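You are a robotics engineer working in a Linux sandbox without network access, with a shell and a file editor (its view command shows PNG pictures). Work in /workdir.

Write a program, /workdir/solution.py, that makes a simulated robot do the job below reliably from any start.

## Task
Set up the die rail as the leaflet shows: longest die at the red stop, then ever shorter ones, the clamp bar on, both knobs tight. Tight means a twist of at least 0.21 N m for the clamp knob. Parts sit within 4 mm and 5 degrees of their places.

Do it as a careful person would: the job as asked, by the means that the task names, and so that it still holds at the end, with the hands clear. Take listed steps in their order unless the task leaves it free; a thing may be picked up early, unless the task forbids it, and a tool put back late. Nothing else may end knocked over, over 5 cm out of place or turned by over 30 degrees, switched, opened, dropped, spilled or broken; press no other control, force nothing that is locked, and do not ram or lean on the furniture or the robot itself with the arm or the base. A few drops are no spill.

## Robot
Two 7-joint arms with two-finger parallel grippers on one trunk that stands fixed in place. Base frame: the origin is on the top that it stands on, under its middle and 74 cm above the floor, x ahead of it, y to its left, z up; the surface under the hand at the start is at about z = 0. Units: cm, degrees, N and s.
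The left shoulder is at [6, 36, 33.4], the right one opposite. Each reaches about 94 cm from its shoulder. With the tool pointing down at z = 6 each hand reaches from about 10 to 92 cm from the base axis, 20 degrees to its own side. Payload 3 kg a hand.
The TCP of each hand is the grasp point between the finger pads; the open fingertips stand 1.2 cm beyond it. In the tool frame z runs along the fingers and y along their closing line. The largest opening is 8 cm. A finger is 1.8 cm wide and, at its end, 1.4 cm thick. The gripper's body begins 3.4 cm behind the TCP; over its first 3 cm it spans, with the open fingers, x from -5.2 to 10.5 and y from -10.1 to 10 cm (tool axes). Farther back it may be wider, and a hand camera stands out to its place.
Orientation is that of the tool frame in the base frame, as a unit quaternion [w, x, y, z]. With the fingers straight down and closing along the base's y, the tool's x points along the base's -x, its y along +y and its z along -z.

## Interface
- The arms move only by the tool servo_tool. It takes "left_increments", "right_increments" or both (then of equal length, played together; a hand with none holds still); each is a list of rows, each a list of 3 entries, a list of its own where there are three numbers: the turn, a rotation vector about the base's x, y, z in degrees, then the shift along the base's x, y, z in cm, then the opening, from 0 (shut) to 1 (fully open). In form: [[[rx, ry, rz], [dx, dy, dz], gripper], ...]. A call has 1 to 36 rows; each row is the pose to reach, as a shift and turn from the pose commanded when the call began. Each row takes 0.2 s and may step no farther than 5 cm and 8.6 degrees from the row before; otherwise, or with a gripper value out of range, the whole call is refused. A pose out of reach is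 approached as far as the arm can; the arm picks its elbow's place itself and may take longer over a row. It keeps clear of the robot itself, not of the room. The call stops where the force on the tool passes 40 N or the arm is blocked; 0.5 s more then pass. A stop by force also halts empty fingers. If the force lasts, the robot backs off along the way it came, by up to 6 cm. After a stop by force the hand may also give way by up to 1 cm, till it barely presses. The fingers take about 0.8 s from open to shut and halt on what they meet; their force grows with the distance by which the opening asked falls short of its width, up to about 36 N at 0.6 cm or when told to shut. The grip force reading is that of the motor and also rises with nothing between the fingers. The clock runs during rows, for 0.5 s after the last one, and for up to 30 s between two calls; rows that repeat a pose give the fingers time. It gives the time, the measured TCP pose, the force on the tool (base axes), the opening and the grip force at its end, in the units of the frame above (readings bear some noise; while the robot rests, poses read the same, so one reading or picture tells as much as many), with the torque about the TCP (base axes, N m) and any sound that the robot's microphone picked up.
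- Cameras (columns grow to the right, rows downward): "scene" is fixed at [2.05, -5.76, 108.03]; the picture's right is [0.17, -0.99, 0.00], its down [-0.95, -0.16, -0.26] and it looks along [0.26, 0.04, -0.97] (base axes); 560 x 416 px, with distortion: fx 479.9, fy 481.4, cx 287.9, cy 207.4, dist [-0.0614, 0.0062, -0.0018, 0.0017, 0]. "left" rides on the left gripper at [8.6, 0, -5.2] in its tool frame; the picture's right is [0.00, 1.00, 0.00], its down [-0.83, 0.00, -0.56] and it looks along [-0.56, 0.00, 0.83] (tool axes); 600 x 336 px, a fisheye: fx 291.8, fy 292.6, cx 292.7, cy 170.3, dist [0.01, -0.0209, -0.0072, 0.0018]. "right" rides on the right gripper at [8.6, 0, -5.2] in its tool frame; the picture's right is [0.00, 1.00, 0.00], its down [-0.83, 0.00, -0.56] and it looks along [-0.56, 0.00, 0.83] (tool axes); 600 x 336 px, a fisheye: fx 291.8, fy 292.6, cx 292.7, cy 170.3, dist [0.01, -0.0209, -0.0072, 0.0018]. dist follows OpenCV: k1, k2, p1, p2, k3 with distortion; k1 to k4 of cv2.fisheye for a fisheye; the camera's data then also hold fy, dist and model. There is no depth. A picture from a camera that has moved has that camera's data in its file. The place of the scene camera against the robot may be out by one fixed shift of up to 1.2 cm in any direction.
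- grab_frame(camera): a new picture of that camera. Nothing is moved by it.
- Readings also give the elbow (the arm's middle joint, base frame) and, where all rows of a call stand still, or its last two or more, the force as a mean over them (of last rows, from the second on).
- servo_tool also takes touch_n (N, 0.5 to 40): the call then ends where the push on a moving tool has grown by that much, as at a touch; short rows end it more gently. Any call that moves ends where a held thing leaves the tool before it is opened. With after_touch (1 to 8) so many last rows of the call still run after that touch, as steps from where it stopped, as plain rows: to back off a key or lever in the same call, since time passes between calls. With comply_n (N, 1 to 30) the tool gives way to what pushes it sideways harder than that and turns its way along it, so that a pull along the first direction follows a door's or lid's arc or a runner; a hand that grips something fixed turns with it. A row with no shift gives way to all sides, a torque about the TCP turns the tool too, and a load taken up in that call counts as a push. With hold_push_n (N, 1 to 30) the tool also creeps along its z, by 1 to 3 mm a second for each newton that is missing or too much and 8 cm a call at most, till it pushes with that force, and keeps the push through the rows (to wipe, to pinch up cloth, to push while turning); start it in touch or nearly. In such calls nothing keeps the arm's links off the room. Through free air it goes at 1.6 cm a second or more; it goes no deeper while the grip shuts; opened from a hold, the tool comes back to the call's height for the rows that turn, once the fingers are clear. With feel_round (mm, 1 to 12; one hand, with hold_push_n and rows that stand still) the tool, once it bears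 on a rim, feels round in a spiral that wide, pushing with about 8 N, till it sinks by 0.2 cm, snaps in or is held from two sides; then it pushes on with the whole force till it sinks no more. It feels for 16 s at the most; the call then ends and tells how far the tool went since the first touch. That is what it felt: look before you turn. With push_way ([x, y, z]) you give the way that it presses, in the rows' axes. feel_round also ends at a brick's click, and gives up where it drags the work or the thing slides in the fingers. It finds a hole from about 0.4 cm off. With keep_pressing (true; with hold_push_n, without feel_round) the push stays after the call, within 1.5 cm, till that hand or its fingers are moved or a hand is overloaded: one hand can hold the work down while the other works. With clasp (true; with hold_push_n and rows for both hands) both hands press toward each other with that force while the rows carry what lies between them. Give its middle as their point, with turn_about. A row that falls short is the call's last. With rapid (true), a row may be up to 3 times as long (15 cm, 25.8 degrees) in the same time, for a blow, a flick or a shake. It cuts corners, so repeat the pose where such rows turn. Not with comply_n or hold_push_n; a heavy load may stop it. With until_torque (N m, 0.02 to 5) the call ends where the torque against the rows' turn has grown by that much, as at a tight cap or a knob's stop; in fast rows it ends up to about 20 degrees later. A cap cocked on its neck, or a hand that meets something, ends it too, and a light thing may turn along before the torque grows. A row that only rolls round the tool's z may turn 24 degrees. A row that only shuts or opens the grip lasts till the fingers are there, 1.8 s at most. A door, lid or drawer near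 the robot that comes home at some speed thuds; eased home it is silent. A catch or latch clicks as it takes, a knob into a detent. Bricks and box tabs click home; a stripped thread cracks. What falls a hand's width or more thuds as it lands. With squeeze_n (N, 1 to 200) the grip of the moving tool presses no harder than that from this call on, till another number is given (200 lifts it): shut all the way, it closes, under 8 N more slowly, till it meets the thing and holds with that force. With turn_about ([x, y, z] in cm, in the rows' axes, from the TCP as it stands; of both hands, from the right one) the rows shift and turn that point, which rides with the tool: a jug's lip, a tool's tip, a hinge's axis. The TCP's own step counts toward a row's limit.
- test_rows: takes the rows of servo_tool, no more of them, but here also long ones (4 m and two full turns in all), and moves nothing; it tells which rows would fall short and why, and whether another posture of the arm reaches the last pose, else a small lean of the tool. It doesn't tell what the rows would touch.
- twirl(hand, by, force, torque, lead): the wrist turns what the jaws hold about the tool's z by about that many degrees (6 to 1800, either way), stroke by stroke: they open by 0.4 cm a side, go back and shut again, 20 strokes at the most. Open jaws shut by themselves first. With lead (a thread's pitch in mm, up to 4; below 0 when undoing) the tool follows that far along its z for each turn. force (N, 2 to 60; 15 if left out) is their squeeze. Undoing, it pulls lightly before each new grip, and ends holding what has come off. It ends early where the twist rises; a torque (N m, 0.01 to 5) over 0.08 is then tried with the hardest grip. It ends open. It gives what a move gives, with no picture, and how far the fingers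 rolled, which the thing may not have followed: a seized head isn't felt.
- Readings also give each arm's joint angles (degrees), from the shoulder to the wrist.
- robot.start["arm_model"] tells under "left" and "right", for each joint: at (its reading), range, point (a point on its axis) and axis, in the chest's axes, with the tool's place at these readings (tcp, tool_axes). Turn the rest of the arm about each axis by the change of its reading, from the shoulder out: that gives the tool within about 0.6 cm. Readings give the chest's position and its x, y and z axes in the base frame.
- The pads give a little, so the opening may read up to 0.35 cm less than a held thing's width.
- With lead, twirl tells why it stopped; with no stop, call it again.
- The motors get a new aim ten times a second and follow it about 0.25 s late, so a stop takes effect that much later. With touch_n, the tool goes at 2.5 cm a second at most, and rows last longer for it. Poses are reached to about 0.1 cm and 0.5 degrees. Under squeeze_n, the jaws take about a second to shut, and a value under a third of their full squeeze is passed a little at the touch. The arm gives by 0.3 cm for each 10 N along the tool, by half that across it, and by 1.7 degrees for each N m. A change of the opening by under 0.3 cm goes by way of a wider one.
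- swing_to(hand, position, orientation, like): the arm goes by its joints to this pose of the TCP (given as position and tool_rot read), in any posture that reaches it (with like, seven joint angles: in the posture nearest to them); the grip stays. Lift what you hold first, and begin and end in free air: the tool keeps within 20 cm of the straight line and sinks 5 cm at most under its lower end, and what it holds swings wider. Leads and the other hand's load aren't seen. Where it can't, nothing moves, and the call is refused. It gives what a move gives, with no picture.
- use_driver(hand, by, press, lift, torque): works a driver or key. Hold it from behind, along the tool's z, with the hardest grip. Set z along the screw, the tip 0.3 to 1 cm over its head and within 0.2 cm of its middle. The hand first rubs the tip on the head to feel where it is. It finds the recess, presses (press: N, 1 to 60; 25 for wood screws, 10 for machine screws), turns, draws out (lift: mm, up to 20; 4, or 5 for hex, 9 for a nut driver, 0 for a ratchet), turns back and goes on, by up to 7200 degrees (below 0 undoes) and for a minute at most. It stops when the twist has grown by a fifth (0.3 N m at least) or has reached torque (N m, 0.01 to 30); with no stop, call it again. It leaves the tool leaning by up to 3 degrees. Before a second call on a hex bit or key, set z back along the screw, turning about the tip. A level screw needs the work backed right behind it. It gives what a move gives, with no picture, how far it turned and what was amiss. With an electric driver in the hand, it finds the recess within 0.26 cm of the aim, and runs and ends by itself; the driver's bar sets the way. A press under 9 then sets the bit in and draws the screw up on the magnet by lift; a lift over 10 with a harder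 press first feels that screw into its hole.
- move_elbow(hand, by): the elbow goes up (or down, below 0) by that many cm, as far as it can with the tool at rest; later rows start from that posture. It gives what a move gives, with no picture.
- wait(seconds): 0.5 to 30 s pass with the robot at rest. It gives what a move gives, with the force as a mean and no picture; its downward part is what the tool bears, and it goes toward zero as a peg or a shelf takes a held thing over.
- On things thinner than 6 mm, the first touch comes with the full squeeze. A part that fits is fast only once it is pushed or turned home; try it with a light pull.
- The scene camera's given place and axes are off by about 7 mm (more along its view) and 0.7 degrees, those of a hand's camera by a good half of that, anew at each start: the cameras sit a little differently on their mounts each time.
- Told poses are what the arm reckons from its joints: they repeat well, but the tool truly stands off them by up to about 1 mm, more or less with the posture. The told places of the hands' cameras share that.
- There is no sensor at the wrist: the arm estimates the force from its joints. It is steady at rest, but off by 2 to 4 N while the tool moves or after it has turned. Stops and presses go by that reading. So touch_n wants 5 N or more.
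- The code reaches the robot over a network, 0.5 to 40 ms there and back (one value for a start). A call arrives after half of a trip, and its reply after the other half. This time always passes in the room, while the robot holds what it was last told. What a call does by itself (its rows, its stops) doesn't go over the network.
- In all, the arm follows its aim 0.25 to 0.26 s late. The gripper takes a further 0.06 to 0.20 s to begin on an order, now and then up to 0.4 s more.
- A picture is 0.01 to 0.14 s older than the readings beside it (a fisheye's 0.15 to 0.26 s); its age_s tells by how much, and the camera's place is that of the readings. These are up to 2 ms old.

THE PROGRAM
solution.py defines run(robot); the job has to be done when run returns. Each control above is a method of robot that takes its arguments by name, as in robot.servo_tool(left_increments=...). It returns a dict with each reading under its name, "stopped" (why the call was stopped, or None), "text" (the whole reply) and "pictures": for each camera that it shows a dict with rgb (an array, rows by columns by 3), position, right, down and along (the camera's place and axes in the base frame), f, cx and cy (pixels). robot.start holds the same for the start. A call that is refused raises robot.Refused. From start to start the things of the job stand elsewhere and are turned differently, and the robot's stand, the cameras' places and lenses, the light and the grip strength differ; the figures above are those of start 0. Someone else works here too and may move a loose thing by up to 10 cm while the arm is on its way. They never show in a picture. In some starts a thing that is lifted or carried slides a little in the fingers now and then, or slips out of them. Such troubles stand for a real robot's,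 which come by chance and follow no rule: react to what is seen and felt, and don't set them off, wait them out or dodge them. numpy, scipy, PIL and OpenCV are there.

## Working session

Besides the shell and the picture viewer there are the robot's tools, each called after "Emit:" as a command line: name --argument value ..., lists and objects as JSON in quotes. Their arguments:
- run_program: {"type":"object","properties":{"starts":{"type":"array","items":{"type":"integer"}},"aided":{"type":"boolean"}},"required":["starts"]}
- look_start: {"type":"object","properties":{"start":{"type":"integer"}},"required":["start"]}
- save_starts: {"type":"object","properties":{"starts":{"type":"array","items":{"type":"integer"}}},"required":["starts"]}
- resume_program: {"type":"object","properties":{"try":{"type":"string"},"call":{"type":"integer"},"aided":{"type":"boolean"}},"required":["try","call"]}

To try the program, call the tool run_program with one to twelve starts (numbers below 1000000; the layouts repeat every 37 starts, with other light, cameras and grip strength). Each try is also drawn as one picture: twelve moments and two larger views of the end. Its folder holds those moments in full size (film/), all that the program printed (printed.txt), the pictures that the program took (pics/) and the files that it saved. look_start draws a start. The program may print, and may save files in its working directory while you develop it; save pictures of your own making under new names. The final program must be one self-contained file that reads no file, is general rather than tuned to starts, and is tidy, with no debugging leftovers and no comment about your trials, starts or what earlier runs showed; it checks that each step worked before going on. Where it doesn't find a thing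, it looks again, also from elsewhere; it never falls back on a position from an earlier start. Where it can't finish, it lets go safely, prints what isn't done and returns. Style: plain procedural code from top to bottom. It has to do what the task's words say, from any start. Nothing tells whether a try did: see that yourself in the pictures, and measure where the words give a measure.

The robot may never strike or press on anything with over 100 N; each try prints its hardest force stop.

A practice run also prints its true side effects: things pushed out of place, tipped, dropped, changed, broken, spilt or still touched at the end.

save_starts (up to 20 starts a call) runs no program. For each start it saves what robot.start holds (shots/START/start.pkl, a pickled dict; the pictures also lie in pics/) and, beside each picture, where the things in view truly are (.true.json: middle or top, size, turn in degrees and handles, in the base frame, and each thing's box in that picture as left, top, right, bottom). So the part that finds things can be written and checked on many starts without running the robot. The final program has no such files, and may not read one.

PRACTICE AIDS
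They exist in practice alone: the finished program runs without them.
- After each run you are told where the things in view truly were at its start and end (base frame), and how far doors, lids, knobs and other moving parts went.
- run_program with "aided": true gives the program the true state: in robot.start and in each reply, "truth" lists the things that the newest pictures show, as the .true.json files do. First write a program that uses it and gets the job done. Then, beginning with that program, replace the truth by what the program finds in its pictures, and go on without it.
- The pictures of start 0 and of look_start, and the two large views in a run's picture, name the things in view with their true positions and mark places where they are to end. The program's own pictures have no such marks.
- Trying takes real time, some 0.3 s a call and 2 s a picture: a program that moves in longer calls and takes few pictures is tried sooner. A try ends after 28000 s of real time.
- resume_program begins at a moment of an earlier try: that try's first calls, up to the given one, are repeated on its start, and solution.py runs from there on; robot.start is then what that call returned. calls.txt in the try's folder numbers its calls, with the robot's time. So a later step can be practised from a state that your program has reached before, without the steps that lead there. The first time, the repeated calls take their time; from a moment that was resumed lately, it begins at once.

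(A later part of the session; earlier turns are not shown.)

```bash
cd /workdir; cat src/p4_find.py
```

```text
# ---------------------------------------------------------------- finding things by their silhouettes

GRID = np.stack(np.meshgrid(np.arange(6, 72, 0.5), np.arange(-90, 90, 0.5), [0], indexing="ij"), -1)[:, :, 0]
RESTS = {"die": {"foot": np.eye(4), "side": turn("x", 102.3), "end": turn("y", 90)},
         "knob": {"foot": np.eye(4), "side": turn("y", 90), "head": turn("x", 180)},
         "bar": {"foot": np.eye(4)}}


def votes(views, images, height):
    """For each spot of the table, at a height: the mean of the images there, and how many show it."""
    seen = np.array([sample(view, image, GRID + (0, 0, height)) for view, image in zip(views, images)])
    count = (~np.isnan(seen)).sum(0)
    return (np.nansum(seen, 0) / np.maximum(count, 1)).astype(np.float32), count


def peaks(score, least, apart, most):
    """The best spots of a map over the table."""
    score, found = score.copy(), []
    while len(found) < most and score.max() > least:
        found.append(GRID.reshape(-1, 3)[score.argmax()])
        score[norm(GRID - found[-1], axis=2) < apart] = -np.inf
    return found


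def gains(views, images, corners):
    """For many trial shapes: the sum of the images within their silhouettes."""
    total = np.zeros(len(corners))
    for view, image in zip(views, images):
        pixels = project(view, corners)
        low = np.maximum(np.floor(pixels.min((0, 1, 2))).astype(int) - 1, 0)
        high = np.ceil(pixels.max((0, 1, 2))).astype(int) + 2
        patch = image[low[1]:max(high[1], 0), low[0]:max(high[0], 0)].astype(np.float32)
        if not patch.any():
            continue
        zoom = 2 if patch.size < 12000 else 1
        patch = cv2.resize(patch, None, fx=zoom, fy=zoom) / zoom ** 2
        for i, trial in enumerate((pixels - low + 0.5) * zoom - 0.5):
            mask = paint(np.zeros(patch.shape, np.uint8), trial)
            total[i] += cv2.mean(patch, mask)[0] * cv2.countNonZero(mask)
    return total


def climb(views, images, build, starts, spread, tops=1, rounds=12):
    """Search for the values for which build(values) covers most of the images; returns it and that gain."""
    starts = np.array(starts, float)
    first = build(starts[0])
    long_parts = None if first["kind"] in ("die", "knob") else pieces(boxes(first)[:4], 9)

    def scores(trials):
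        things = [build(values) for values in trials]
        return gains(views, images, np.array([
            carry(thing["pose"], box_corners(thing) if long_parts is None else long_parts) for thing in things]))

    results = []
    for values in starts[np.argsort(-scores(starts))[:tops]]:
        for size in np.geomspace(1, 0.08, rounds):
            steps = state["random"].normal(0, size, (7, len(values))) * spread
            trials = np.vstack([values, values + steps, values - steps])
            score = scores(trials)
            values = trials[score.argmax()]
        results.append((score.max(), values))
    gain, values = max(results, key=lambda result: result[0])
    return build(values), gain


def filled(views, images, thing):
    """The mean of the images within the silhouette of a thing."""
    values = np.concatenate([image[silhouette(view, [thing]) & view["open"]] for view, image in zip(views, images)])
    return values.mean() if len(values) > 30 else -1


def standing(kind, values, height=0.0):
    return {"kind": kind, "pose": shift(*values[:2], height) @ turn("z", values[2])}


def resting(thing, rotation, x, y, floor=0.0):
    """A thing, turned so, with its middle over x and y and its lowest corner on a floor."""
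    turned = {**thing, "pose": rotation}
    middle = centre(turned)
    return {**thing, "pose": shift(x - middle[0], y - middle[1], floor - lowest(turned)) @ rotation}


def resting_die(rest, values, floor=0.0):
    """A die in one of its ways to rest, from x, y, its turn and its length."""
    die = {"kind": "die", "length": float(np.clip(values[3], 1.3, 7.3))}
    return resting(die, turn("z", values[2]) @ RESTS["die"][rest], *values[:2], floor)


def slotted_die(host, values):
    """A die in the slot of the rail or of a holder, from its place along it and its length."""
    height = SEAT_Z if host["kind"] == "rail" else 1.0
    return {"kind": "die", "length": float(np.clip(values[1], 1.3, 7.3)), "slot": True,
            "pose": host["pose"] @ shift(0, np.clip(values[0], -12, 12), height) @ turn("z", 90)}


def find_table(views):
    """For each spot of the grid: how far it lies within the table top."""
    solid, count = votes(views, [view["solid"] for view in views], 0)
    blue = grown(grown((solid < 0.3) & (count > 0), -2), 2)
    hull = cv2.convexHull(np.argwhere(blue)[:, ::-1].astype(np.int32))
    top = cv2.fillConvexPoly(np.zeros(blue.shape, np.uint8), hull, 1)
    return 0.5 * cv2.distanceTransform(np.pad(top, 1), cv2.DIST_L2, 5)[1:-1, 1:-1]


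def on_table(points, margin):
    cells = np.clip(np.round((points[..., :2] - GRID[0, 0, :2]) / 0.5).astype(int), 0, np.array(GRID.shape[:2]) - 1)
    return state["table"][cells[..., 0], cells[..., 1]] > margin


def unexplained(view, things):
    """The pixels whose rays end on the table and meet none of the things."""
    rays, _ = pixel_rays(view)
    eye = camera_pose(view)[:3, 3]
    ground = eye[:2] - rays[..., :2] * eye[2] / np.minimum(rays[..., 2:], -1e-3)
    free = view["open"] & on_table(ground, 1.2) & ~grown(silhouette(view, things), 1)
    for thing in things:
        if thing["kind"] == "leaflet":
            prop = carry(thing["pose"] @ turn("y", -LEAFLET_LEAN), pieces([((4, -22, 0), (21, 22, 7)),
                                                                           ((11, -22, 0), (21, 22, 26))], 9))
            free &= ~outline(view, prop) & ~grown(silhouette(view, [thing]), 5)
    return free


def find_rail(views):
    images = [np.where(view["open"], 2 * view["solid"] * (1 - view["yellow"]) - 1, 0) for view in views]
    red, _ = votes(views, [view["red"] for view in views], STOP_TOP - 0.2)
    best = (None, 0)
    for spot in peaks(cv2.blur(red, (3, 3)), 0.25, 3, 5):
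        starts = [(*(spot[:2] - spin(2, angle)[:2, :2] @ (0.7, 13.5)), angle) for angle in range(-40, 41, 8)]
        found = climb(views, images, lambda values: standing("rail", values), starts, (0.5, 0.7, 3), rounds=8)
        stop = carry(found[0]["pose"], (0.7, 13.5, 0))
        if found[1] > best[1] and norm(stop - spot) < 2 and filled(views, images, found[0]) > 0.6:
            best = found
    return best[0]


def find_leaflet(views, known):
    def build(values):
        leaflet = standing("leaflet", values)
        return {**leaflet, "pose": leaflet["pose"] @ turn("y", LEAFLET_LEAN)}

    images = [np.where(view["open"] & ~silhouette(view, known),
                       np.where(view["light"] > 1.1, view["solid"], 0.3 * view["solid"]) * 2 - 1, 0) for view in views]
    starts = [(x, y, 0) for x in range(44, 66, 5) for y in range(-45, 46, 9)]
    leaflet, _ = climb(views, images, build, starts, (2, 3, 6), rounds=16)
    return [leaflet] if filled(views, images, leaflet) > 0.2 else []


def find_bar(views, known):
    """The bar, flat on the table as a rule; after a setback it may lie on other things, and askew."""
    def moved(thing, values):
        return {**thing, "pose": thing["pose"] @ nudge(values)}

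    mirrors = [thing for thing in known if thing["kind"] in ("die", "leaflet")]
    images = [view["open"] * np.where(silhouette(view, mirrors), 0.3, 1) * (2 * view["yellow"] - 1) for view in views]
    options = []
    for height in (0, 1.5, 3, 4.5, 5.6, SEAT_Z + DIE_HEIGHT) if state["setbacks"] else (0,):
        yellow, count = votes(views, images, height + BAR_THICKNESS)
        _, labels, sizes, _ = cv2.connectedComponentsWithStats(((yellow > 0.1) & (count > 0)).astype(np.uint8))
        if len(sizes) > 1 and sizes[1:, 4].max() > 60:
            spots = GRID[labels == 1 + sizes[1:, 4].argmax()][:, :2]
            start = (*spots.mean(0), heading(np.linalg.eigh(np.cov(spots.T))[1][:, 0]))
            options.append(climb(views, images, lambda values: standing("bar", values, height), [start], (0.4, 1.5, 1)))
    if not options:
        return []
    bar, gain = max(options, key=lambda option: option[1])
    if state["setbacks"]:
        askew, more = climb(views, images, lambda values: moved(bar, values), [np.zeros(6)], (0.4, 1, 0.6, 3, 15, 1), 1, 25)
        askew, _ = fit_edges(views, askew, moved, (0.5, 0.5, 0.5, 2, 10, 1), (4, 3, 2, 2), known)
        if lowest(bar) > 0.1 or (more > 1.03 * gain and centre(askew)[2] > 0.9):
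            bar = askew
    return [bar] if filled(views, images, bar) > 0.3 else []


def find_upright_knobs(views, known):
    free = [view["open"] & ~grown(silhouette(view, known), 1) for view in views]
    red, _ = votes(views, [np.where(mask, view["red"], np.nan) for view, mask in zip(views, free)], KNOB_HEIGHT)
    knobs = [fit_edges(views, standing("knob", (*spot[:2], 0)), slid, (1, 1, 0.01), (3, 2, 2), known)[0]
             for spot in peaks(cv2.blur(red, (3, 3)), 0.45, 2.5, 3)]
    return [knob for knob in knobs if agreement(nearest_views(views, centre(knob), 4), knob, known) > 0.4]


def find_fallen_knob(views, known):
    """A knob on its side or on its head, by its dark outline."""
    images = [np.where(unexplained(view, known), view["solid"] * np.where(view["light"] < 1, 2, 1.2) - 1, 0)
              for view in views]
    dark, count = votes(views, images, 1.3)
    best = (None, 0)
    for spot in peaks(np.where(state["table"] > 0, cv2.blur(dark * count, (3, 3)), 0), 0.8, 3, 3):
        near = nearest_views(views, spot, 6)
        near_images = [image for other in near for view, image in zip(views, images) if view is other]
        for rest in RESTS["knob"].values():
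            def build(values):
                return resting({"kind": "knob"}, turn("z", values[2]) @ rest, *values[:2])

            found = climb(near, near_images, build, [(*spot[:2], yaw) for yaw in range(0, 360, 20)], (0.6, 0.6, 15), 3)
            if found[1] > best[1] and filled(near, near_images, found[0]) > 0.4:
                best = found
    return [best[0]] if best[0] else []


def find_holders(views, known):
    holders = []
    while len(holders) < 3:
        images = [np.where(unexplained(view, known + holders),
                           view["solid"] * np.where(view["light"] < 0.8, 2, 1.3) - 1, np.nan) for view in views]
        dark, _ = votes(views, images, 2)
        images = [np.nan_to_num(image) for image in images]
        spots = peaks(cv2.blur(dark, (9, 9)), 0.2, 6, 3)
        starts = [(*(spot[:2] + spin(2, angle)[:2, 1] * along), angle)
                  for spot in spots for angle in range(-90, 90, 12) for along in (-6, 0, 6)]
        if not starts:
            break
        holder, _ = climb(views, images, lambda values: standing("holder", values), starts, (1, 2, 5), 2, 14)
        if filled(views, images, holder) < 0.45:
            break
        holders.append(fit_edges(views, holder, slid, (0.3, 0.3, 1), (2, 2), known)[0])
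    return holders


def die_evidence(view, known):
    """Per pixel: how much better a die explains it than what is known so far."""
    image = np.where(unexplained(view, known), 1.3 * view["solid"] - 0.3, 0)
    rest = grown(silhouette(view, [thing for thing in known if thing["kind"] != "holder"]), 1)
    for holder in [thing for thing in known if thing["kind"] == "holder"]:
        mask = grown(silhouette(view, [holder]), -1) & view["open"] & ~rest
        if mask.sum() > 100:
            lighter = view["light"] / np.percentile(view["light"][mask], 55)
            image[mask] = np.clip((lighter[mask] - 1.3) * 2.5, -0.2, 1)
    return image - 0.5 * view["bare"] - 0.5 * cv2.erode(view["bare"], np.ones((3, 3)))


def nearest_views(views, point, count):
    seeing = [view for view in views if not np.isnan(sample(view, view["solid"], point))]
    return sorted(seeing, key=lambda view: norm(camera_pose(view)[:3, 3] - point))[:count]


def find_dies(views, known, most):
    """Dies on the table and in slots, the plainest first; their lengths are as measured."""
    dies, searched = [], {}
    while len(dies) < most:
        for view in views:
            view["evidence"] = die_evidence(view, known + dies)
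        maps = [votes(views, [view["evidence"] for view in views], height) for height in (0.8, 1.7, 3, 4.4, 5.6)]
        score = np.max([cv2.blur(mean * count, (2, 2)) for mean, count in maps], 0)
        for spot in peaks(np.where(state["table"] > 0, score, 0), 1.2, 3.5, most + 3 - len(dies)):
            if not any(norm(spot - old) < 2 for old in searched):
                searched[tuple(spot)] = die_at(nearest_views(views, spot + (0, 0, 3), 7), spot, known + dies)
        options = [found for found in searched.values() if found]
        if not options:
            break
        dies.append(max(options, key=lambda found: found[1])[0])
        searched = {spot: found for spot, found in searched.items() if norm(spot - centre(dies[-1])) > 9}
    for die in dies:
        others = around(die, known + dies)
        die.update(fit_die_edges(nearest_views(views, centre(die), 6), die, others, (3, 2, 2, 2)))
    return dies


def around(thing, things):
    """The others that stand near enough to hide some of a thing."""
    return [other for other in things
            if other is not thing and box_gaps(centre(thing), obstacles([other], [])).min() < 12]


def fit_die_edges(views, die, others, searches=(3, 2, 2)):
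    return fit_edges(views, die, slid, (0.3, 0.3, 0.3 if "slot" in die else 10, 0.3), searches, others)[0]


def die_at(views, spot, known):
    """The die that best explains the pictures about a spot, and how well; None if there is none."""
    if len(views) < 2:
        return None
    weights = [min(norm(camera_pose(view)[:3, 3] - spot) / 40, 1) ** 2 for view in views]
    images = [view["evidence"] * weight for view, weight in zip(views, weights)]
    options = []
    for rest, sizes in itertools.product(RESTS["die"], ((1.6, 2.2, 3), (4, 5.5, 7))):
        starts = [(*(spot[:2] + spin(2, angle)[:2, :2] @ off), angle, length)
                  for length in sizes for off in ((0, 0), (0, 1), (0, -1), (length / 4, 0), (-length / 4, 0))
                  for angle in range(0, 180 if rest == "foot" else 360, 30)]
        options.append(climb(views, images, lambda values: resting_die(rest, values), starts, (0.7, 0.7, 14, 0.6)))
    solid = obstacles(known)
    options = [(die, gain) for die, gain in options
               if cloud_gap(carry(die["pose"], box_surface(boxes(die), 1)), solid) > -0.4]
    for host in [thing for thing in known if thing["kind"] in ("holder", "rail")]:
        across, along, _ = carry(inv(host["pose"]), spot)
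        if abs(across) < 3 and abs(along) < 14:
            starts = [(along + off, length) for off in range(-3, 4) for length in DIE_LENGTHS]
            options.append(climb(views, images, lambda values: slotted_die(host, values), starts, (0.5, 0.5), 2))
    least = max([150] + [0.6 * gain for _, gain in options])
    best = (0, None)
    for rough in [die for die, gain in options if gain > least]:
        others = around(rough, known)
        turns = range(0, 180, 20) if upright(rough) and rough["length"] < 4.5 else (0, 12, -12, 180)
        for angle in [0] if "slot" in rough else turns:
            die = fit_die_edges(views[:5], slid(rough, (0, 0, angle)), others)
            edged = agreement(views[:5], die, others)
            gain = gains(views, images, carry(die["pose"], box_corners(die))[None])[0]
            if edged > 0.25 and gain > least:
                best = max(best, (edged ** 2 * np.sqrt(gain), die), key=lambda option: option[0])
    return best[::-1] if best[1] else None
```

```bash
cd /workdir; cat src/p5_look.py src/p6_choose.py
```

```text
# ---------------------------------------------------------------- looking

SURVEY = ((20, 0, 12), (42, 17, -10), (22, 34, 10), (42, 51, -10), (22, 64, 10))


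def viewpoint(point, distance, yaw, lean):
    """The tool's pose when its camera looks at a point; at a lean of -34 the fingers point straight down."""
    return shift(*point) @ turn("z", yaw) @ turn("y", lean) @ shift(z=distance) @ DOWN @ inv(CAMERA)


def views_from(hands, poses):
    """A picture from the handiest of some poses, in a list that is empty if none can be reached."""
    solid = obstacles(state["things"])
    options = [(*best_posture(hand, [pose], solid), hand) for pose in poses for hand in hands
               if hand_gap(pose, state["grip"][hand], solid) > 3.5]
    for posture, _, hand in sorted(options, key=lambda option: option[1])[:3]:
        if posture is not None:
            try:
                park(OTHER[hand])
                swing(hand, posture)
            except Setback:
                continue
            return [take_view(hand)]
    return []


def survey():
    """Pictures of the whole table; after a setback they are taken from other places."""
    views = []
    for hand, side in (("left", 1), ("right", -1)):
        for x, y, lean in SURVEY:
            dx, dy = state["random"].uniform(-5, 5, 2) * min(state["setbacks"], 1)
            views += views_from([hand], [shift(x + dx, y * side + dy, 42) @ turn("y", -lean) @ DOWN @ inv(CAMERA)])
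    if len(views) < 6:
        raise Setback("the arms can't get to look over the table")
    return views


def measure_rail(views):
    """Find the rail and calibrate both cameras on it; returns the added pictures."""
    rail = find_rail(views)
    if rail is None:
        raise Setback("the rail is not to be seen")
    rail, _ = calibrate(views, rail, [])
    state["things"] = [rail] + find_leaflet(views, [rail])
    close = []
    for hand, side in (("right", -1), ("left", 1)):
        point = carry(rail["pose"], (-1, 12 * side, RAIL_TOP))
        for yaw, lean, distance in ((90, -34, 19), (0, 0, 21), (-90, -34, 19)):
            close += views_from([hand], [viewpoint(point, distance + min(state["setbacks"], 5), yaw, lean)])
    rail, error = calibrate(views + close, rail, [])
    if error > 0.6 or len(close) < 4:
        raise Setback("the pictures of the rail do not agree")
    state["things"][0] = state["rail"] = rail
    return close


def still_there(die, views):
    """Whether a loose die is where it was last known; its place is corrected."""
    near, others = nearest_views(views, centre(die), 5), around(die, state["things"])
    die.update(fit_edges(near, die, slid, (0.3, 0.3, 3), (3, 2, 2), others)[0])
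    note("there", die, die, agreement(near, die, others), near[:1])
    return agreement(near, die, others) > 0.36


def resize(die, length):
    die.update(slid(die, (0, 0, 0, length - die["length"])), length=length)


def take_stock():
    """Look over the table and find everything that is not yet fitted."""
    views = survey()
    state["table"] = find_table(views)
    if not state["rail"]:
        views += measure_rail(views)
    known = [state["rail"]] + find_leaflet(views, [state["rail"]])
    known += [thing for thing in state["things"] if thing.get("fitted")]
    known += [die for die in things_of("die") if still_there(die, views)]
    if not things_of("bar", True):
        known += find_bar(views, known)
    knobs = 2 - len(things_of("knob", True))
    loose_knobs = find_upright_knobs(views, known)[:knobs]
    known += loose_knobs
    state["things"] = known = known + find_holders(views, known)

    lengths = [length for length in DIE_LENGTHS if length not in [thing.get("length") for thing in known]]
    for holder in things_of("holder") if lengths else []:
        views += views_from(HANDS, [viewpoint(centre(holder), 33, heading(holder["pose"][:, 0]) + yaw, -50)
                                    for yaw in (0, 20, -20, 180, 160, 200)])
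    dies = sorted(find_dies(views, known, len(lengths)), key=lambda die: -die["length"])
    if len(dies) < len(lengths) or any(abs(die["length"] - length) > 0.5 for die, length in zip(dies, lengths)):
        note("stock", dies)
        raise Setback("not all dies are to be seen")
    for die, length in zip(dies, lengths):
        resize(die, length)
    known += dies
    for _ in range(knobs - len(loose_knobs)):
        known += find_fallen_knob(views, known)
    note("stock", [])
    if len(things_of("knob")) < knobs or not things_of("bar") + things_of("bar", True):
        raise Setback("the bar or a knob is not to be seen")


def locate(thing, view):
    """Correct the place of a thing that rests from a close picture."""
    others = around(thing, state["things"])
    steps = np.arange(-1, 1.01, 0.1)
    offsets = lattice(steps, steps * (2.5 if thing["kind"] == "bar" else 1), [0])
    turns = (0, 4, -4, 8, -8, 12, -12) if thing["kind"] != "knob" else (0,)
    rough = best_offset(view, [slid(thing, (0, 0, angle)) for angle in turns], offsets, others)
    fits = [fit_edges([view], start, slid, (1, 1, 10), (6, 4, 3, 2, 2), others)[0] for start in (thing, rough)]
    merit, found = max([(agreement([view], fit, others), fit) for fit in fits], key=lambda option: option[0])
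    note("locate", thing, found, merit, [view])
    if merit < 0.38:
        raise Setback(f"the {name(thing)} is not where it was")
    thing["pose"] = found["pose"]


def check_length(die, view):
    """Measure a die in a close picture; if it was taken for another, the two change their roles."""
    others = around(die, state["things"])
    measured = fit_edges([view], die, slid, (1, 1, 10, 1), (8, 6, 4, 3, 2, 2), others)[0]["length"]
    meant, twin = die["length"], min(things_of("die"), key=lambda other: abs(other["length"] - measured))
    note("length", meant, round(measured, 2))
    if twin is not die and abs(twin["length"] - measured) < 0.17:
        resize(die, twin["length"])
        resize(twin, meant)
        raise Setback(f"the die taken for the {name(twin)} is the {name(die)}")


def check_hold(hand, view, may_pivot=True):
    """Correct how the held thing sits in the fingers; returns whether it could be made out."""
    def moved(thing, values):
        return {**thing, "pose": view["tool"] @ nudge(values) @ inv(view["tool"]) @ thing["pose"]}

    thing = state["held"][hand]
    meant = {**thing, "pose": view["tool"] @ thing["in_hand"]}
    spread = (0.06, 0.05, 0.06, 0.3, 1 if may_pivot else 0.1, 0.1)
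    found, _ = fit_edges([view], meant, moved, spread, (10, 6, 4, 3, 2, 2))
    merits = [agreement([view], found, [])]
    if may_pivot:
        offsets = lattice(np.arange(-1, 1.01, 0.08), [0], np.arange(-0.8, 1.6, 0.08)) @ view["tool"][:3, :3].T
        trials = [moved(meant, (0, 0, 0, 0, tilt, 0)) for tilt in sorted(range(-30, 31, 3), key=abs)]
        other, _ = fit_edges([view], best_offset(view, trials, offsets, []), moved, spread, (4, 3, 2, 2))
        merits.append(agreement([view], other, []))
        if merits[1] > merits[0] + 0.04:
            found = other
    note("hold", meant, found, merits, [view])
    if max(merits) > 0.3:
        thing["in_hand"] = inv(view["tool"]) @ found["pose"]
    return max(merits) > 0.3


def rail_seen(view):
    """The pose of the rail as this picture shows it, which includes the arm's own error here."""
    rail, held = state["rail"], state["held"][view["hand"]]
    others = all_but(rail, held) + ([{**held, "pose": view["tool"] @ held["in_hand"]}] if held else [])
    found, share = fit_edges([view], rail, slid, (0.1, 0.1, 0.02), (4, 3, 2, 2), others, 26)
    note("rail", rail, found, share, [view])
    return found["pose"] if share > 0.3 else rail["pose"]


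def sits(thing, view, tolerance=0.4):
    """Whether a picture shows a thing at its place on the rail."""
    def moved(thing, values):
        return {**thing, "pose": shift(*values) @ thing["pose"]}

    meant = {**thing, "pose": rail_seen(view) @ inv(state["rail"]["pose"]) @ thing["pose"]}
    found, _ = fit_edges([view], meant, moved, (0.05, 0.1, 0.1), (6, 4, 3, 2, 2), all_but(thing))
    merit = agreement([view], found, all_but(thing))
    note("seated", meant, found, merit, [view])
    return merit > 0.25 and norm(centre(found) - centre(meant)) < tolerance


# ---------------------------------------------------------------- choosing grips and places

FREE_HEIGHT, LEAST_GAP, STEEPEST = 11.0, 0.55, 76
PAD_MIDDLE, PAD_HALF = 0.3, 0.9


def pad_pose(point, yaw, lean):
    """The tool with the middle of its pads at a point, leaning about its closing line."""
    return shift(*point) @ turn("z", yaw) @ turn("y", lean) @ DOWN @ shift(z=-PAD_MIDDLE)


def grips(thing):
    """Ways to hold a thing, the best first: the tool's pose in its frame, the width there and a cost."""
    ways = []
    if thing["kind"] == "die":
        half = thing["length"] / 2
        far = 0.55 if half < 1.6 else half - 1
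        for height, lean, yaw in itertools.product((3.9, 4.5), range(-110, 111, 10), (0, 180)):
            cost = (lean / 30) ** 2 + (height - 3.9)
            for along in (0, far, -far):
                ways.append((pad_pose((along, 0, height), yaw, lean), DIE_BODY, cost + abs(along)))
            for across in (0, 0.5, -0.5):
                ways.append((pad_pose((0, across, height), yaw + 90, lean), 2 * half, cost + abs(across) + half / 2))
        for lean, yaw in itertools.product(range(-165, 181, 15), (0, 180)):  # these only serve to shift it
            ways.append((pad_pose((0, 0, 2.3), yaw + 90, lean), 2 * half, 18))
            for along in (0, far, -far):
                ways.append((pad_pose((along, 0, 1.6), yaw, lean), DIE_SHOULDERS, 19 + abs(along)))
                ways.append((turn("x", 90) @ pad_pose((along, 2.6, 0), yaw, lean), DIE_HEIGHT, 19 + abs(along)))
    elif thing["kind"] == "bar":
        for along, lean, yaw in itertools.product(np.arange(-9, 9.1, 1.5), range(-30, 31, 10), (90, -90)):
            height = 0.2 + PAD_HALF * (np.cos(np.radians(lean)) + np.sin(np.radians(abs(lean))))
            ways.append((pad_pose((0, along, height), yaw, lean), BAR_WIDTH, (lean / 15) ** 2 + (along / 1.5) ** 2))
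    else:
        for lean, yaw in itertools.product(range(-165, 181, 15), range(0, 360, 30)):
            height = 1.75 if abs(lean) < 100 else 1.0
            ways.append((pad_pose((0, 0, height), yaw, lean), KNOB_WIDTH, min(abs(lean) / 5, 6 + abs(lean) / 60)))
    own = obstacles([{**thing, "pose": np.eye(4)}], [])
    ways = [{"pose": pose, "width": width, "cost": cost} for pose, width, cost in ways
            if cloud_gap(carry(pose, HAND_BODY), own) > 0.4]
    return sorted(ways, key=lambda grip: grip["cost"])


def lean_of(pose):
    return np.degrees(np.arccos(np.clip(-pose[2, 2], -1, 1)))


def stance(hand, thing, grip, margins, solid, roll=0):
    """How a hand comes down on a thing where it rests, with room to roll on by so much; None if it can't."""
    pose = thing["pose"] @ grip["pose"]
    if lean_of(pose) > STEEPEST or abs(pose[2, 1]) > 0.3:
        return None
    openings = [min(grip["width"] + margin, 8) for margin in margins]
    gaps = np.minimum([hand_gap(pose, opening, solid) for opening in openings], hand_gap(pose, grip["width"], solid))
    if max(gaps) < LEAST_GAP:
        return None
    choice = int(np.argmax(np.minimum(gaps, 1.2)))
    above = shift(z=max(FREE_HEIGHT - lowest(thing), 4)) @ pose
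    if min(hand_gap(shift(z=4) @ pose, openings[choice], solid) + 2, hand_gap(above, openings[choice], solid)) < 2.5:
        return None
    posture, cost = best_posture(hand, [above] + [pose @ turn("z", by) for by in range(0, roll + 1, 40)], solid)
    if posture is None:
        return None
    cost += 4 * max(0, 1.2 - gaps[choice]) + choice + state["random"].uniform(0, state["setbacks"])
    return {"hand": hand, "grip": grip, "place": thing["pose"], "opening": openings[choice],
            "posture": posture, "cost": cost}


def pick_ups(thing, ways, solid, enough=40):
    """Some ways to pick a thing up, the best first."""
    found = []
    for grip in ways:
        found += [pick for hand in HANDS if (pick := stance(hand, thing, grip, (2.6, 1.3), solid))]
        if len(found) >= enough:
            break
    return sorted(found, key=lambda pick: pick["cost"] + pick["grip"]["cost"])


def plan_to_goal(thing, goal, things):
    """The best way to take a thing straight to its goal: a pick and a put, or None."""
    solid = obstacles(things)
    ways = [grip for grip in grips(thing) if grip["width"] == goal["width"] and lean_of(grip["pose"]) <= goal["lean"]]
    best = (np.inf, None)
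    for pick in pick_ups(thing, ways, solid):
        cost = pick["cost"] + pick["grip"]["cost"]
        if cost > best[0]:
            break
        for place in goal["places"]:
            put = stance(pick["hand"], {**thing, "pose": place}, pick["grip"], (1.0,), solid, goal["roll"])
            if put and cost + put["cost"] < best[0]:
                best = (cost + put["cost"], (pick, put))
    return best[1]


def free_spots(thing, things):
    """Spots on the table with room round them: in turns near the thing and handy for both arms."""
    spots = GRID[::6, ::6][on_table(GRID[::6, ::6], 8)]
    room = box_gaps(spots + (0, 0, 0.5), obstacles(things)).min(1)
    spots, room = spots[room > 5], room[room > 5]
    stretch = np.array([((norm(spots[:, :2] - SHOULDER[hand][:2], axis=1) - 46) / 8) ** 2 for hand in HANDS])
    costs = np.array([stretch.min(0) + norm(spots - centre(thing), axis=1) / 15, stretch.max(0) / 4])
    costs += np.clip(11 - room, 0, None) / 2 + state["random"].uniform(0, 0.5 * state["setbacks"], len(spots))
    found = []
    while len(found) < 12 and np.isfinite(costs).any():
        found.append(spots[costs[len(found) % 2].argmin()])
        costs[:, norm(spots - found[-1], axis=1) < 6] = np.inf
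    return found


def plan_to_table(thing, things, useful, rest, picks=None):
    """A pick and a put that take a thing to a free spot, where it rests turned so and useful(thing) holds."""
    solid = obstacles(things)
    if picks is None:
        rested = resting(thing, rest, 0, 0)["pose"]
        ways = [grip for grip in grips(thing) if lean_of(rested @ grip["pose"]) < STEEPEST
                and hand_gap(rested @ grip["pose"], grip["width"], obstacles([], [])) > LEAST_GAP]
        picks = pick_ups(thing, ways, solid, 16)[:6]
    for spot in free_spots(thing, things) if picks else []:
        plans = []
        for yaw in range(0, 360, 30):
            there = resting(thing, turn("z", yaw) @ rest, *spot[:2])
            outer = carry(there["pose"], box_surface(boxes(thing), 1.5))
            if cloud_gap(outer, solid) > 2 and on_table(outer, 3).all():
                plans += [(pick, put) for pick in picks
                          if (put := stance(pick["hand"], there, pick["grip"], (1.6,), solid))]
        plans.sort(key=lambda plan: plan[0]["cost"] + plan[0]["grip"]["cost"] + plan[1]["cost"])
        for pick, put in plans[:3]:
            if useful({**thing, "pose": put["place"]}):
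                return pick, put
    return None


def as_it_lies(thing):
    """The turn of a thing as it would rest on the table."""
    return turn("z", heading(thing["pose"][:, 0])) if upright(thing) else frame(thing["pose"][:3, :3])


def plan_towards(thing, goal, things, moves=3):
    """The first of some moves that take a thing to its goal: a pick, a put and whether that is the goal."""
    plan = plan_to_goal(thing, goal, things) if upright(thing) else None
    if plan:
        return (*plan, True)
    steps = [(np.eye(4), 1)]
    if not upright(thing):
        steps += [(rest, 2) for rest in [as_it_lies(thing)] + list(RESTS[thing["kind"]].values())[1:]]
    for rest, more in steps:
        if more < moves:
            plan = plan_to_table(thing, things, lambda there: plan_towards(there, goal, things, more), rest)
            if plan:
                return (*plan, False)
    return None


def plan_away(other, point):
    """A move that takes a loose thing well away from a point, or None."""
    plan = plan_to_table(other, all_but(other), lambda there: norm(centre(there) - point) > 18, as_it_lies(other))
    return plan and (other, *plan, False)


def plan_next_move(thing, goal):
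    """What to carry next so that a thing gets to its goal: that thing, or a loose one that is in the way."""
    loose = [other for kind in RESTS for other in things_of(kind) if other is not thing]
    at_goal = carry(goal["places"][0], box_surface(boxes(thing), 1))
    for other in loose:
        if cloud_gap(at_goal, obstacles([other], [])) < 1 and (move := plan_away(other, at_goal[0])):
            return move
    move = plan_towards(thing, goal, all_but(thing))
    if move:
        return (thing, *move)
    near = sorted(loose, key=lambda other: box_gaps(centre(thing), obstacles([other], [])).min())[:3]
    for blocking in itertools.chain(*[itertools.combinations(near, count) for count in (1, 2, 3)]):
        if plan_towards(thing, goal, all_but(thing, *blocking)):
            for other in blocking:
                if move := plan_away(other, centre(thing)):
                    return move
    raise Setback(f"no way to take hold of the {name(thing)}")
```

```bash
cd /workdir; cat src/p7_carry.py src/p8_job.py
```

```text
# ---------------------------------------------------------------- picking up and putting down

def rise(hands, height):
    glide({hand: shift(z=height) @ pose_of(hand) for hand in hands})


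def rise_clear(hands):
    """Lift hands straight up until they, and what they hold, may swing freely."""
    targets = {}
    for hand in hands:
        pose, held = pose_of(hand), state["held"][hand]
        low = carry(pose, np.concatenate([HAND_BODY, finger_points(opening_of(hand))]))[:, 2].min()
        if held:
            low = min(low, lowest({**held, "pose": pose @ held["in_hand"]}))
        if low < FREE_HEIGHT - 0.5:
            targets[hand] = shift(z=FREE_HEIGHT - low) @ pose
    if targets:
        glide(targets)


def grips_width(hand, width):
    return -0.4 < opening_of(hand) - width < 0.25


def still_held(hand):
    thing = state["held"][hand]
    if not grips_width(hand, thing["width"]):
        raise Setback(f"the {name(thing)} has slipped")


def close_on(thing, hands, width):
    openings = {hand: state["grip"][hand] for hand in hands}
    set_grip(dict.fromkeys(hands, 0))
    if not all(grips_width(hand, width) for hand in hands):
        set_grip(openings)
        raise Setback(f"the fingers missed the {name(thing)}")
    state["held"].update(dict.fromkeys(hands, thing))
    thing.update(width=width, pick=None)


def let_go(hands, opening):
    set_grip(dict.fromkeys(hands, opening))
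    state["held"].update(dict.fromkeys(hands))


def in_fingers(hand, target, grip):
    """The pose of a thing in a hand that was aimed at a target; the fingers centre it between them."""
    x, _, z = (inv(pose_of(hand)) @ target)[:3, 3]
    return shift(x, 0, z) @ inv(grip)


def reach_for(thing, pick):
    """Bring open fingers round a thing, after a close look at it; returns the pose that was aimed at."""
    hand = pick["hand"]
    park(OTHER[hand])
    set_grip({hand: pick["opening"]})
    swing(hand, pick["posture"])
    view = take_view(hand)
    if thing["kind"] != "knob" or upright(thing):
        locate(thing, view)
    if thing["kind"] == "die":
        check_length(thing, view)
    target = thing["pose"] @ pick["grip"]["pose"]
    if hand_gap(target, pick["opening"], obstacles(all_but(thing))) < LEAST_GAP - 0.3:
        raise Setback(f"there is no room round the {name(thing)}")
    glide({hand: shift(z=min(6.5, pose_of(hand)[2, 3] - target[2, 3])) @ target})
    feel({hand: target}, 0.5, 9)
    if pose_of(hand)[2, 3] > target[2, 3] + 0.3:
        raise Setback(f"the hand met something above the {name(thing)}")
    return target


def pick_up(thing, pick):
    hand, grip = pick["hand"], pick["grip"]
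    target = reach_for(thing, pick)
    close_on(thing, [hand], grip["width"])
    thing.update(in_hand=in_fingers(hand, target, grip["pose"]), pick=pick)
    glide({hand: shift(z=1.5) @ pose_of(hand)}, 0.5)
    still_held(hand)
    rise_clear([hand])
    still_held(hand)


def look_at_held(hand, place):
    """See how the held thing sits in the fingers and that it can still go to its place; returns the picture."""
    thing = state["held"][hand]
    view = take_view(hand)
    still_held(hand)
    if not check_hold(hand, view):
        raise Setback(f"the {name(thing)} has turned in the fingers")
    if hand_gap(place @ inv(thing["in_hand"]), thing["width"] + 0.6, obstacles(all_but(thing))) < 0.15:
        raise Setback(f"the {name(thing)} has slid too far in the fingers")
    return view


def lower(hand, place, step, beyond, force=7):
    """Lower the held thing to a place until it touches; returns how far above that place it is then."""
    held = state["held"][hand]
    feel({hand: shift(z=-beyond) @ place @ inv(held["in_hand"])}, step, force)
    still_held(hand)
    return (pose_of(hand) @ held["in_hand"])[2, 3] - place[2, 3]


def leave(hand, opening):
    let_go([hand], opening)
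    glide({hand: shift(z=3) @ pose_of(hand)}, 0.8)
    rise_clear([hand])


def put_down(thing, put, leeway=0.6):
    """Set the held thing down; it may touch down so much too high."""
    hand, place = put["hand"], put["place"]
    swing(hand, put["posture"])
    view = take_view(hand)
    still_held(hand)
    nominal = thing["in_hand"]
    check_hold(hand, view)
    if hand_gap(place @ inv(thing["in_hand"]), put["opening"], obstacles(all_but(thing))) < 0.1:
        thing["in_hand"] = nominal
    glide({hand: shift(z=min(6, FREE_HEIGHT - lowest({**thing, "pose": place}))) @ place @ inv(thing["in_hand"])})
    lower(hand, shift(z=1) @ place, 0.5, 0, 10)
    if lower(hand, place, 0.15, 0.5) > leeway:
        raise Setback(f"the {name(thing)} met something on its way down")
    thing["pose"] = place
    thing.pop("slot", None)
    leave(hand, put["opening"])


def fetch(thing, goal):
    """Pick a thing up so that it can go to its goal, moving it or others first if need be; returns the put."""
    for _ in range(8):
        moved, pick, put, last = plan_next_move(thing, goal)
        note("plan", moved, pick, put, last)
        pick_up(moved, pick)
        if last:
            return put
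        put_down(moved, put)
        if moved["kind"] == "knob" and not upright(moved):
            raise Setback("the knob may have rolled")
    raise Setback(f"the {name(thing)} can't be brought to the rail")


def make_safe():
    """Put down what is still held, at a free spot if that can be done, and lift the hands clear."""
    order("wait", seconds=1)
    holding = [hand for hand in HANDS if state["held"][hand] and opening_of(hand) > 0.4]
    state["held"].update({hand: None for hand in HANDS if hand not in holding})
    if holding:
        thing = state["held"][holding[0]]
        pick, thing["pick"], thing["width"] = thing["pick"], None, opening_of(holding[0])
        plan = pick and plan_to_table(thing, all_but(thing), lambda there: True, as_it_lies(thing), [pick])
        if plan:
            rise_clear(holding)
            put_down(thing, plan[1], 2.5)
        else:
            feel({hand: shift(z=1.2 - pose_of(hand)[2, 3]) @ pose_of(hand) for hand in holding}, 0.5, 8)
            let_go(holding, min(thing["width"] + 1, 8))
    rise_clear(HANDS)


# ---------------------------------------------------------------- the job

MOST_SETBACKS = 16
FIRST_TURN, THREAD_LEAD, RUN_DOWN_TORQUE, FINAL_TORQUE = 240, 1.25, 0.3, 0.45


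def die_goal(length):
    """A die's place in the slot, behind all longer ones."""
    along = STOP_Y - sum(other for other in DIE_LENGTHS if other > length) - length / 2
    return {"width": DIE_BODY, "lean": 31, "roll": 0,
            "places": [state["rail"]["pose"] @ shift(0, along, SEAT_Z) @ turn("z", yaw) for yaw in (90, -90)]}


def fit_die(die):
    """Lower a die into the slot a little short of its place, and push it home."""
    put = fetch(die, die_goal(die["length"]))
    hand, seat = put["hand"], inv(state["rail"]["pose"]) @ put["place"]
    last = die["length"] == DIE_LENGTHS[-1]

    def tool(back, up):
        return rail @ shift(0, -back, up) @ seat @ inv(die["in_hand"])

    swing(hand, put["posture"])
    for _ in range(3):
        rail = rail_seen(look_at_held(hand, put["place"]))
        glide({hand: tool(0.6, 6)})
        if not feel({hand: tool(0.6, 3)}, 0.5, 9):
            rail, back = rail_seen(look_at_held(hand, put["place"])), 0.4
            if last:  # its gap is so narrow that it has to find its neighbour by touch first
                feel({hand: tool(-0.25, 3)}, 0.06, 6)
                back = (inv(rail) @ (tool(0, 3) - pose_of(hand)))[1, 3] + 0.15
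            glide({hand: tool(back, 3 if last else 1.8)}, 0.5, touch_n=12)
            above = lower(hand, rail @ shift(0, -back) @ seat, 0.2, 0.4)
            if above < 0.4:
                break
        still_held(hand)
        rise_clear([hand])
    else:
        raise Setback(f"the {name(die)} does not go into the slot")
    glide({hand: tool(back, above + 0.08)})
    feel({hand: tool(-0.4, above + 0.08)}, 0.08, 6)
    still_held(hand)
    die.update(pose=put["place"], slot=True)
    leave(hand, put["opening"])
    if not sits(die, take_view(hand)):
        raise Setback(f"the {name(die)} is not at its place")
    die["fitted"] = True


def check_row():
    """Make sure that all dies still stand in their places."""
    row = sorted(things_of("die", True), key=lambda die: -die["length"])
    views = []
    for along in (5, -7):
        point = carry(state["rail"]["pose"], (0, along, 5))
        views += views_from(HANDS, [viewpoint(point, 21, yaw, -34) for yaw in (0, 20, -20)])
    for index, die in enumerate(row):
        if not any(sits(die, view) for view in nearest_views(views, centre(die), 2)):
            for later in row[index:]:
                later["fitted"] = False
            raise Setback(f"the {name(die)} has left its place")


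def bar_goal():
    """The bar's resting place on top of the dies, where both hands can get at its ends."""
    return {"width": BAR_WIDTH, "lean": 31, "roll": 0,
            "places": [state["rail"]["pose"] @ shift(z=SEAT_Z + DIE_HEIGHT) @ turn("z", yaw) for yaw in (0, 180)]}


def make_room_for_bar(bar):
    """Slide the bar with the fingertips if the hand has no room to grip it near its middle."""
    solid = obstacles(all_but(bar))

    def trouble(offset):
        plan = plan_to_goal({**bar, "pose": shift(*offset) @ bar["pose"]}, bar_goal(), all_but(bar))
        return plan[0]["grip"]["cost"] + plan[0]["cost"] + norm(offset) / 4 if plan else np.inf

    best = (trouble((0, 0, 0)) - 6, None)
    if best[0] < 2 or lowest(bar) > 0.1:
        return
    outer = carry(bar["pose"], box_surface(boxes(bar), 1))
    for offset in lattice((-8, -5, -3, 3, 5, 8), (0, -5, 5), [0]) @ bar["pose"][:3, :3].T:
        gaps = [cloud_gap(outer + share * offset, solid) for share in np.linspace(0, 1, 8)]
        if min(gaps) < min(gaps[0] - 0.2, 1.5) or not on_table(outer + offset, 3).all():
            continue
        cost = trouble(offset)
        for yaw, hand in itertools.product(range(0, 360, 90), HANDS) if cost < best[0] else ():
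            touch = bar["pose"] @ pad_pose((0, 0, BAR_THICKNESS + PAD_HALF), yaw, 0)
            poses = [shift(z=FREE_HEIGHT) @ touch, touch, shift(*offset) @ touch]
            posture, more = best_posture(hand, poses, solid)
            if cost + more < best[0] and min(hand_gap(pose, 0, solid) for pose in poses) > LEAST_GAP:
                best = (cost + more, (hand, posture, inv(bar["pose"]) @ touch, offset))
    if best[1]:
        hand, posture, touch, offset = best[1]
        note("slide", hand, offset.round(1))
        target = reach_for(bar, {"hand": hand, "posture": posture, "opening": 0, "grip": {"pose": touch}})
        rows = rows_to(hand, shift(*offset) @ target, int(norm(offset) * 4))
        order("servo_tool", **{hand + "_increments": rows}, hold_push_n=7)
        bar["pose"] = shift(*(pose_of(hand) - target)[:2, 3]) @ bar["pose"]
        rise_clear([hand])


def take_bar_ends(bar):
    """Grip both ends of the bar, each camera looking in from outside; returns the bar's pose in each hand."""
    if bar["pose"][1, 1] < 0:
        bar["pose"] = bar["pose"] @ turn("z", 180)
    holds = {"left": pad_pose((0, 16.3, PAD_HALF), -90, 0), "right": pad_pose((0, -16.3, PAD_HALF), 90, 0)}
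    solid, posture = obstacles(all_but(bar)), PARKED
    heights = (13 - lowest(bar), 4 - lowest(bar))
    set_grip(dict.fromkeys(HANDS, 6 if lowest(bar) > STUD_TOP else 4.4))
    park("right")
    for hand in HANDS:
        posture, _ = best_posture(hand, [shift(z=up) @ bar["pose"] @ holds[hand] for up in heights], solid, posture)
        if posture is None:
            raise Setback(f"the {hand} hand can't reach its end of the bar")
        swing(hand, posture)
    targets = {}
    for hand in HANDS:
        locate(bar, take_view(hand))
        targets[hand] = bar["pose"] @ holds[hand]
    glide({hand: shift(z=2.5) @ targets[hand] for hand in HANDS})
    feel(targets, 0.4, 10)
    if any(pose_of(hand)[2, 3] > targets[hand][2, 3] + 0.3 for hand in HANDS):
        raise Setback("a hand met something at the end of the bar")
    close_on(bar, HANDS, BAR_WIDTH)
    return {hand: in_fingers(hand, targets[hand], holds[hand]) for hand in HANDS}


def fit_bar(bar):
    """Lay the bar on the dies, then take it over the studs by its ends, where the fingers have room."""
    rail = state["rail"]["pose"]
    x, y, z = carry(inv(rail), centre(bar))
    if not (-4 < x < 1 and abs(y) < 1.5 and z > RAIL_TOP):
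        make_room_for_bar(bar)
        put_down(bar, fetch(bar, bar_goal()))
    in_hand = take_bar_ends(bar)
    misses = {hand: np.zeros(3) for hand in HANDS}

    def tools(across, height):
        place = rail @ shift(STUD_X + across, 0, height)
        return {hand: shift(*misses[hand]) @ place @ inv(in_hand[hand]) for hand in HANDS}

    def check_hands():
        for hand in HANDS:
            still_held(hand)

    rise(HANDS, 7.6 - min(lowest(bar), 7))
    check_hands()
    glide(tools(-0.4, 7.6), 0.7)
    for _ in range(3):
        check_hands()
        feel(tools(-0.4, 6.3), 0.5, 10)
        glide(tools(0, 6.3), 0.2)
        for hand, side in zip(HANDS, (1, -1)):
            view = take_view(hand)
            check_hands()
            bar["in_hand"] = in_hand[hand]
            check_hold(hand, view, False)
            hole = carry(view["tool"] @ bar["in_hand"], (0, side * STUD_Y, 0))
            stud = carry(rail_seen(view), (STUD_X, side * STUD_Y, 6.3))
            misses[hand] += stud - hole + view["tool"][:3, 3] - tools(0, 6.3)[hand][:3, 3]
            note("miss", hand, (stud - hole).round(2), misses[hand].round(2))
        misses["left"][1] = misses["right"][1] = (misses["left"][1] + misses["right"][1]) / 2
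        glide(tools(0, 6.0), 0.2)
        feel(tools(0, RIB_TOP - 0.3), 0.15, 10)
        check_hands()
        if all(pose_of(hand)[2, 3] < target[2, 3] + 0.4 for hand, target in tools(0, RIB_TOP).items()):
            break
        glide(tools(0, 6.3), 0.4)
    else:
        raise Setback("the bar does not go over the studs")
    let_go(HANDS, 4)
    bar["pose"] = rail @ shift(STUD_X, 0, RIB_TOP)
    rise_clear(HANDS)
    if not all(sits(bar, take_view(hand)) for hand in HANDS):
        raise Setback("the bar is not at its place")
    bar["fitted"] = True


def knob_goal(side):
    seat = state["rail"]["pose"] @ shift(STUD_X, side * STUD_Y, STUD_TOP)
    return {"width": KNOB_WIDTH, "lean": 1, "roll": FIRST_TURN,
            "places": [seat @ turn("z", yaw) for yaw in range(0, 360, 30)]}


def roll(hand, angle):
    """Turn the held knob clockwise about its axis while pressing it down lightly."""
    axis = (pose_of(hand) @ state["held"][hand]["in_hand"] - pose_of(hand))[:3, 3]
    rows = [[[0, 0, -float(step)], [0, 0, 0], 0] for step in np.linspace(0, angle, abs(angle) // 8 + 1)[1:]]
    order("servo_tool", **{hand + "_increments": rows}, turn_about=axis.tolist(), hold_push_n=6)


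def start_knob(knob, side):
    """Turn a knob onto its stud without letting go, and try with a light pull that the thread holds."""
    put = fetch(knob, knob_goal(side))
    hand, seat = put["hand"], inv(state["rail"]["pose"]) @ put["place"]
    for _ in range(3):
        swing(hand, put["posture"])
        rail = rail_seen(look_at_held(hand, put["place"]))
        feel({hand: rail @ shift(z=1.5) @ seat @ inv(knob["in_hand"])}, 0.7, 10)
        rail = rail_seen(look_at_held(hand, put["place"]))
        glide({hand: rail @ shift(z=0.5) @ seat @ inv(knob["in_hand"])}, 0.4)
        above = lower(hand, rail @ seat, 0.1, 0.6, 6)
        note("above", round(above, 2))
        if abs(above) < 0.4:
            roll(hand, FIRST_TURN)
            low = pose_of(hand)
            glide({hand: shift(z=0.9) @ low}, 0.1, touch_n=16)
            still_held(hand)
            note("pull", round(pose_of(hand)[2, 3] - low[2, 3], 2))
            if pose_of(hand)[2, 3] < low[2, 3] + 0.2:
                break
        rise_clear([hand])
    else:
        raise Setback("the knob does not take on its stud")
    knob.update(pose=shift(z=-0.15) @ put["place"], fitted=True, side=side, tight=False)
    leave(hand, KNOB_WIDTH + 1.1)


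def tighten(knob):
    """Run a knob down with a light grip, then finish it with a firm one."""
    ways = [grip for grip in grips(knob) if lean_of(grip["pose"]) < 1]
    solid = obstacles(all_but(knob))
    picks = [pick for grip in ways for hand in HANDS if (pick := stance(hand, knob, grip, (1.2,), solid, 120))]
    if not picks:
        raise Setback("no hand can reach the knob")
    pick = min(picks, key=lambda pick: pick["cost"] + norm(joints_of(pick["hand"]) - pick["posture"]) / 100)
    hand = pick["hand"]
    reach_for(knob, pick)
    for _ in range(4):
        stopped = order("twirl", hand=hand, by=1000, force=15, torque=RUN_DOWN_TORQUE, lead=THREAD_LEAD)
        if stopped:
            break
    knob["pose"] = shift(z=RIB_TOP + BAR_THICKNESS - STUD_TOP) @ knob_goal(knob["side"])["places"][0]
    stops = [order("twirl", hand=hand, by=120, force=40, torque=FINAL_TORQUE, lead=THREAD_LEAD) for _ in range(2)]
    leave(hand, KNOB_WIDTH + 1.1)
    if any("nothing" in (stop or "") for stop in stops):
        knob["fitted"] = False
        raise Setback("the knob has come off")
    if not sits(knob, take_view(hand), 0.3) or "rose to the torque" not in (stops[-1] or ""):
        raise Setback("the knob is not tight yet")
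    knob["tight"] = True


def work():
    """Do the steps of the leaflet that are still open, in their order."""
    while things_of("die"):
        fit_die(max(things_of("die"), key=lambda die: die["length"]))
    for bar in things_of("bar"):
        if lowest(bar) < RAIL_TOP:
            check_row()
        fit_bar(bar)
    for side in (1, -1):
        if side not in [knob["side"] for knob in things_of("knob", True)]:
            start_knob(max(things_of("knob"), key=lambda knob: side * centre(knob)[1]), side)
    for knob in things_of("knob", True)[::-1]:
        if not knob["tight"]:
            tighten(knob)


def open_steps():
    fitted = [die["length"] for die in things_of("die", True)]
    steps = [f"the {length * 10:.0f} mm die" for length in DIE_LENGTHS if length not in fitted]
    steps += [] if things_of("bar", True) else ["the clamp bar"]
    return steps + ["a tight knob"] * (2 - sum(knob["tight"] for knob in things_of("knob", True)))


def run(robot):
    state.update(robot=robot, now=robot.start, rail=None, things=[], held=dict.fromkeys(HANDS),
                 grip=dict.fromkeys(HANDS, 8), mount={hand: np.zeros(6) for hand in HANDS},
                 setbacks=0, random=np.random.default_rng(0))
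    glide({hand: shift(z=max(0, 36 - pose_of(hand)[2, 3])) @ pose_of(hand) for hand in HANDS})
    finish()


def finish():
    while open_steps() and state["setbacks"] < MOST_SETBACKS:
        try:
            make_safe()
            take_stock()
            work()
        except Setback as setback:
            print(f"Trying again: {setback}.")
            state["setbacks"] += 1
    for _ in range(3):
        try:
            make_safe()
            for hand in HANDS:
                park(hand)
            break
        except Setback as setback:
            print(f"While clearing the hands: {setback}.")
    print("Not done: " + ", ".join(open_steps()) + "." if open_steps() else "The die rail is set up.")
```

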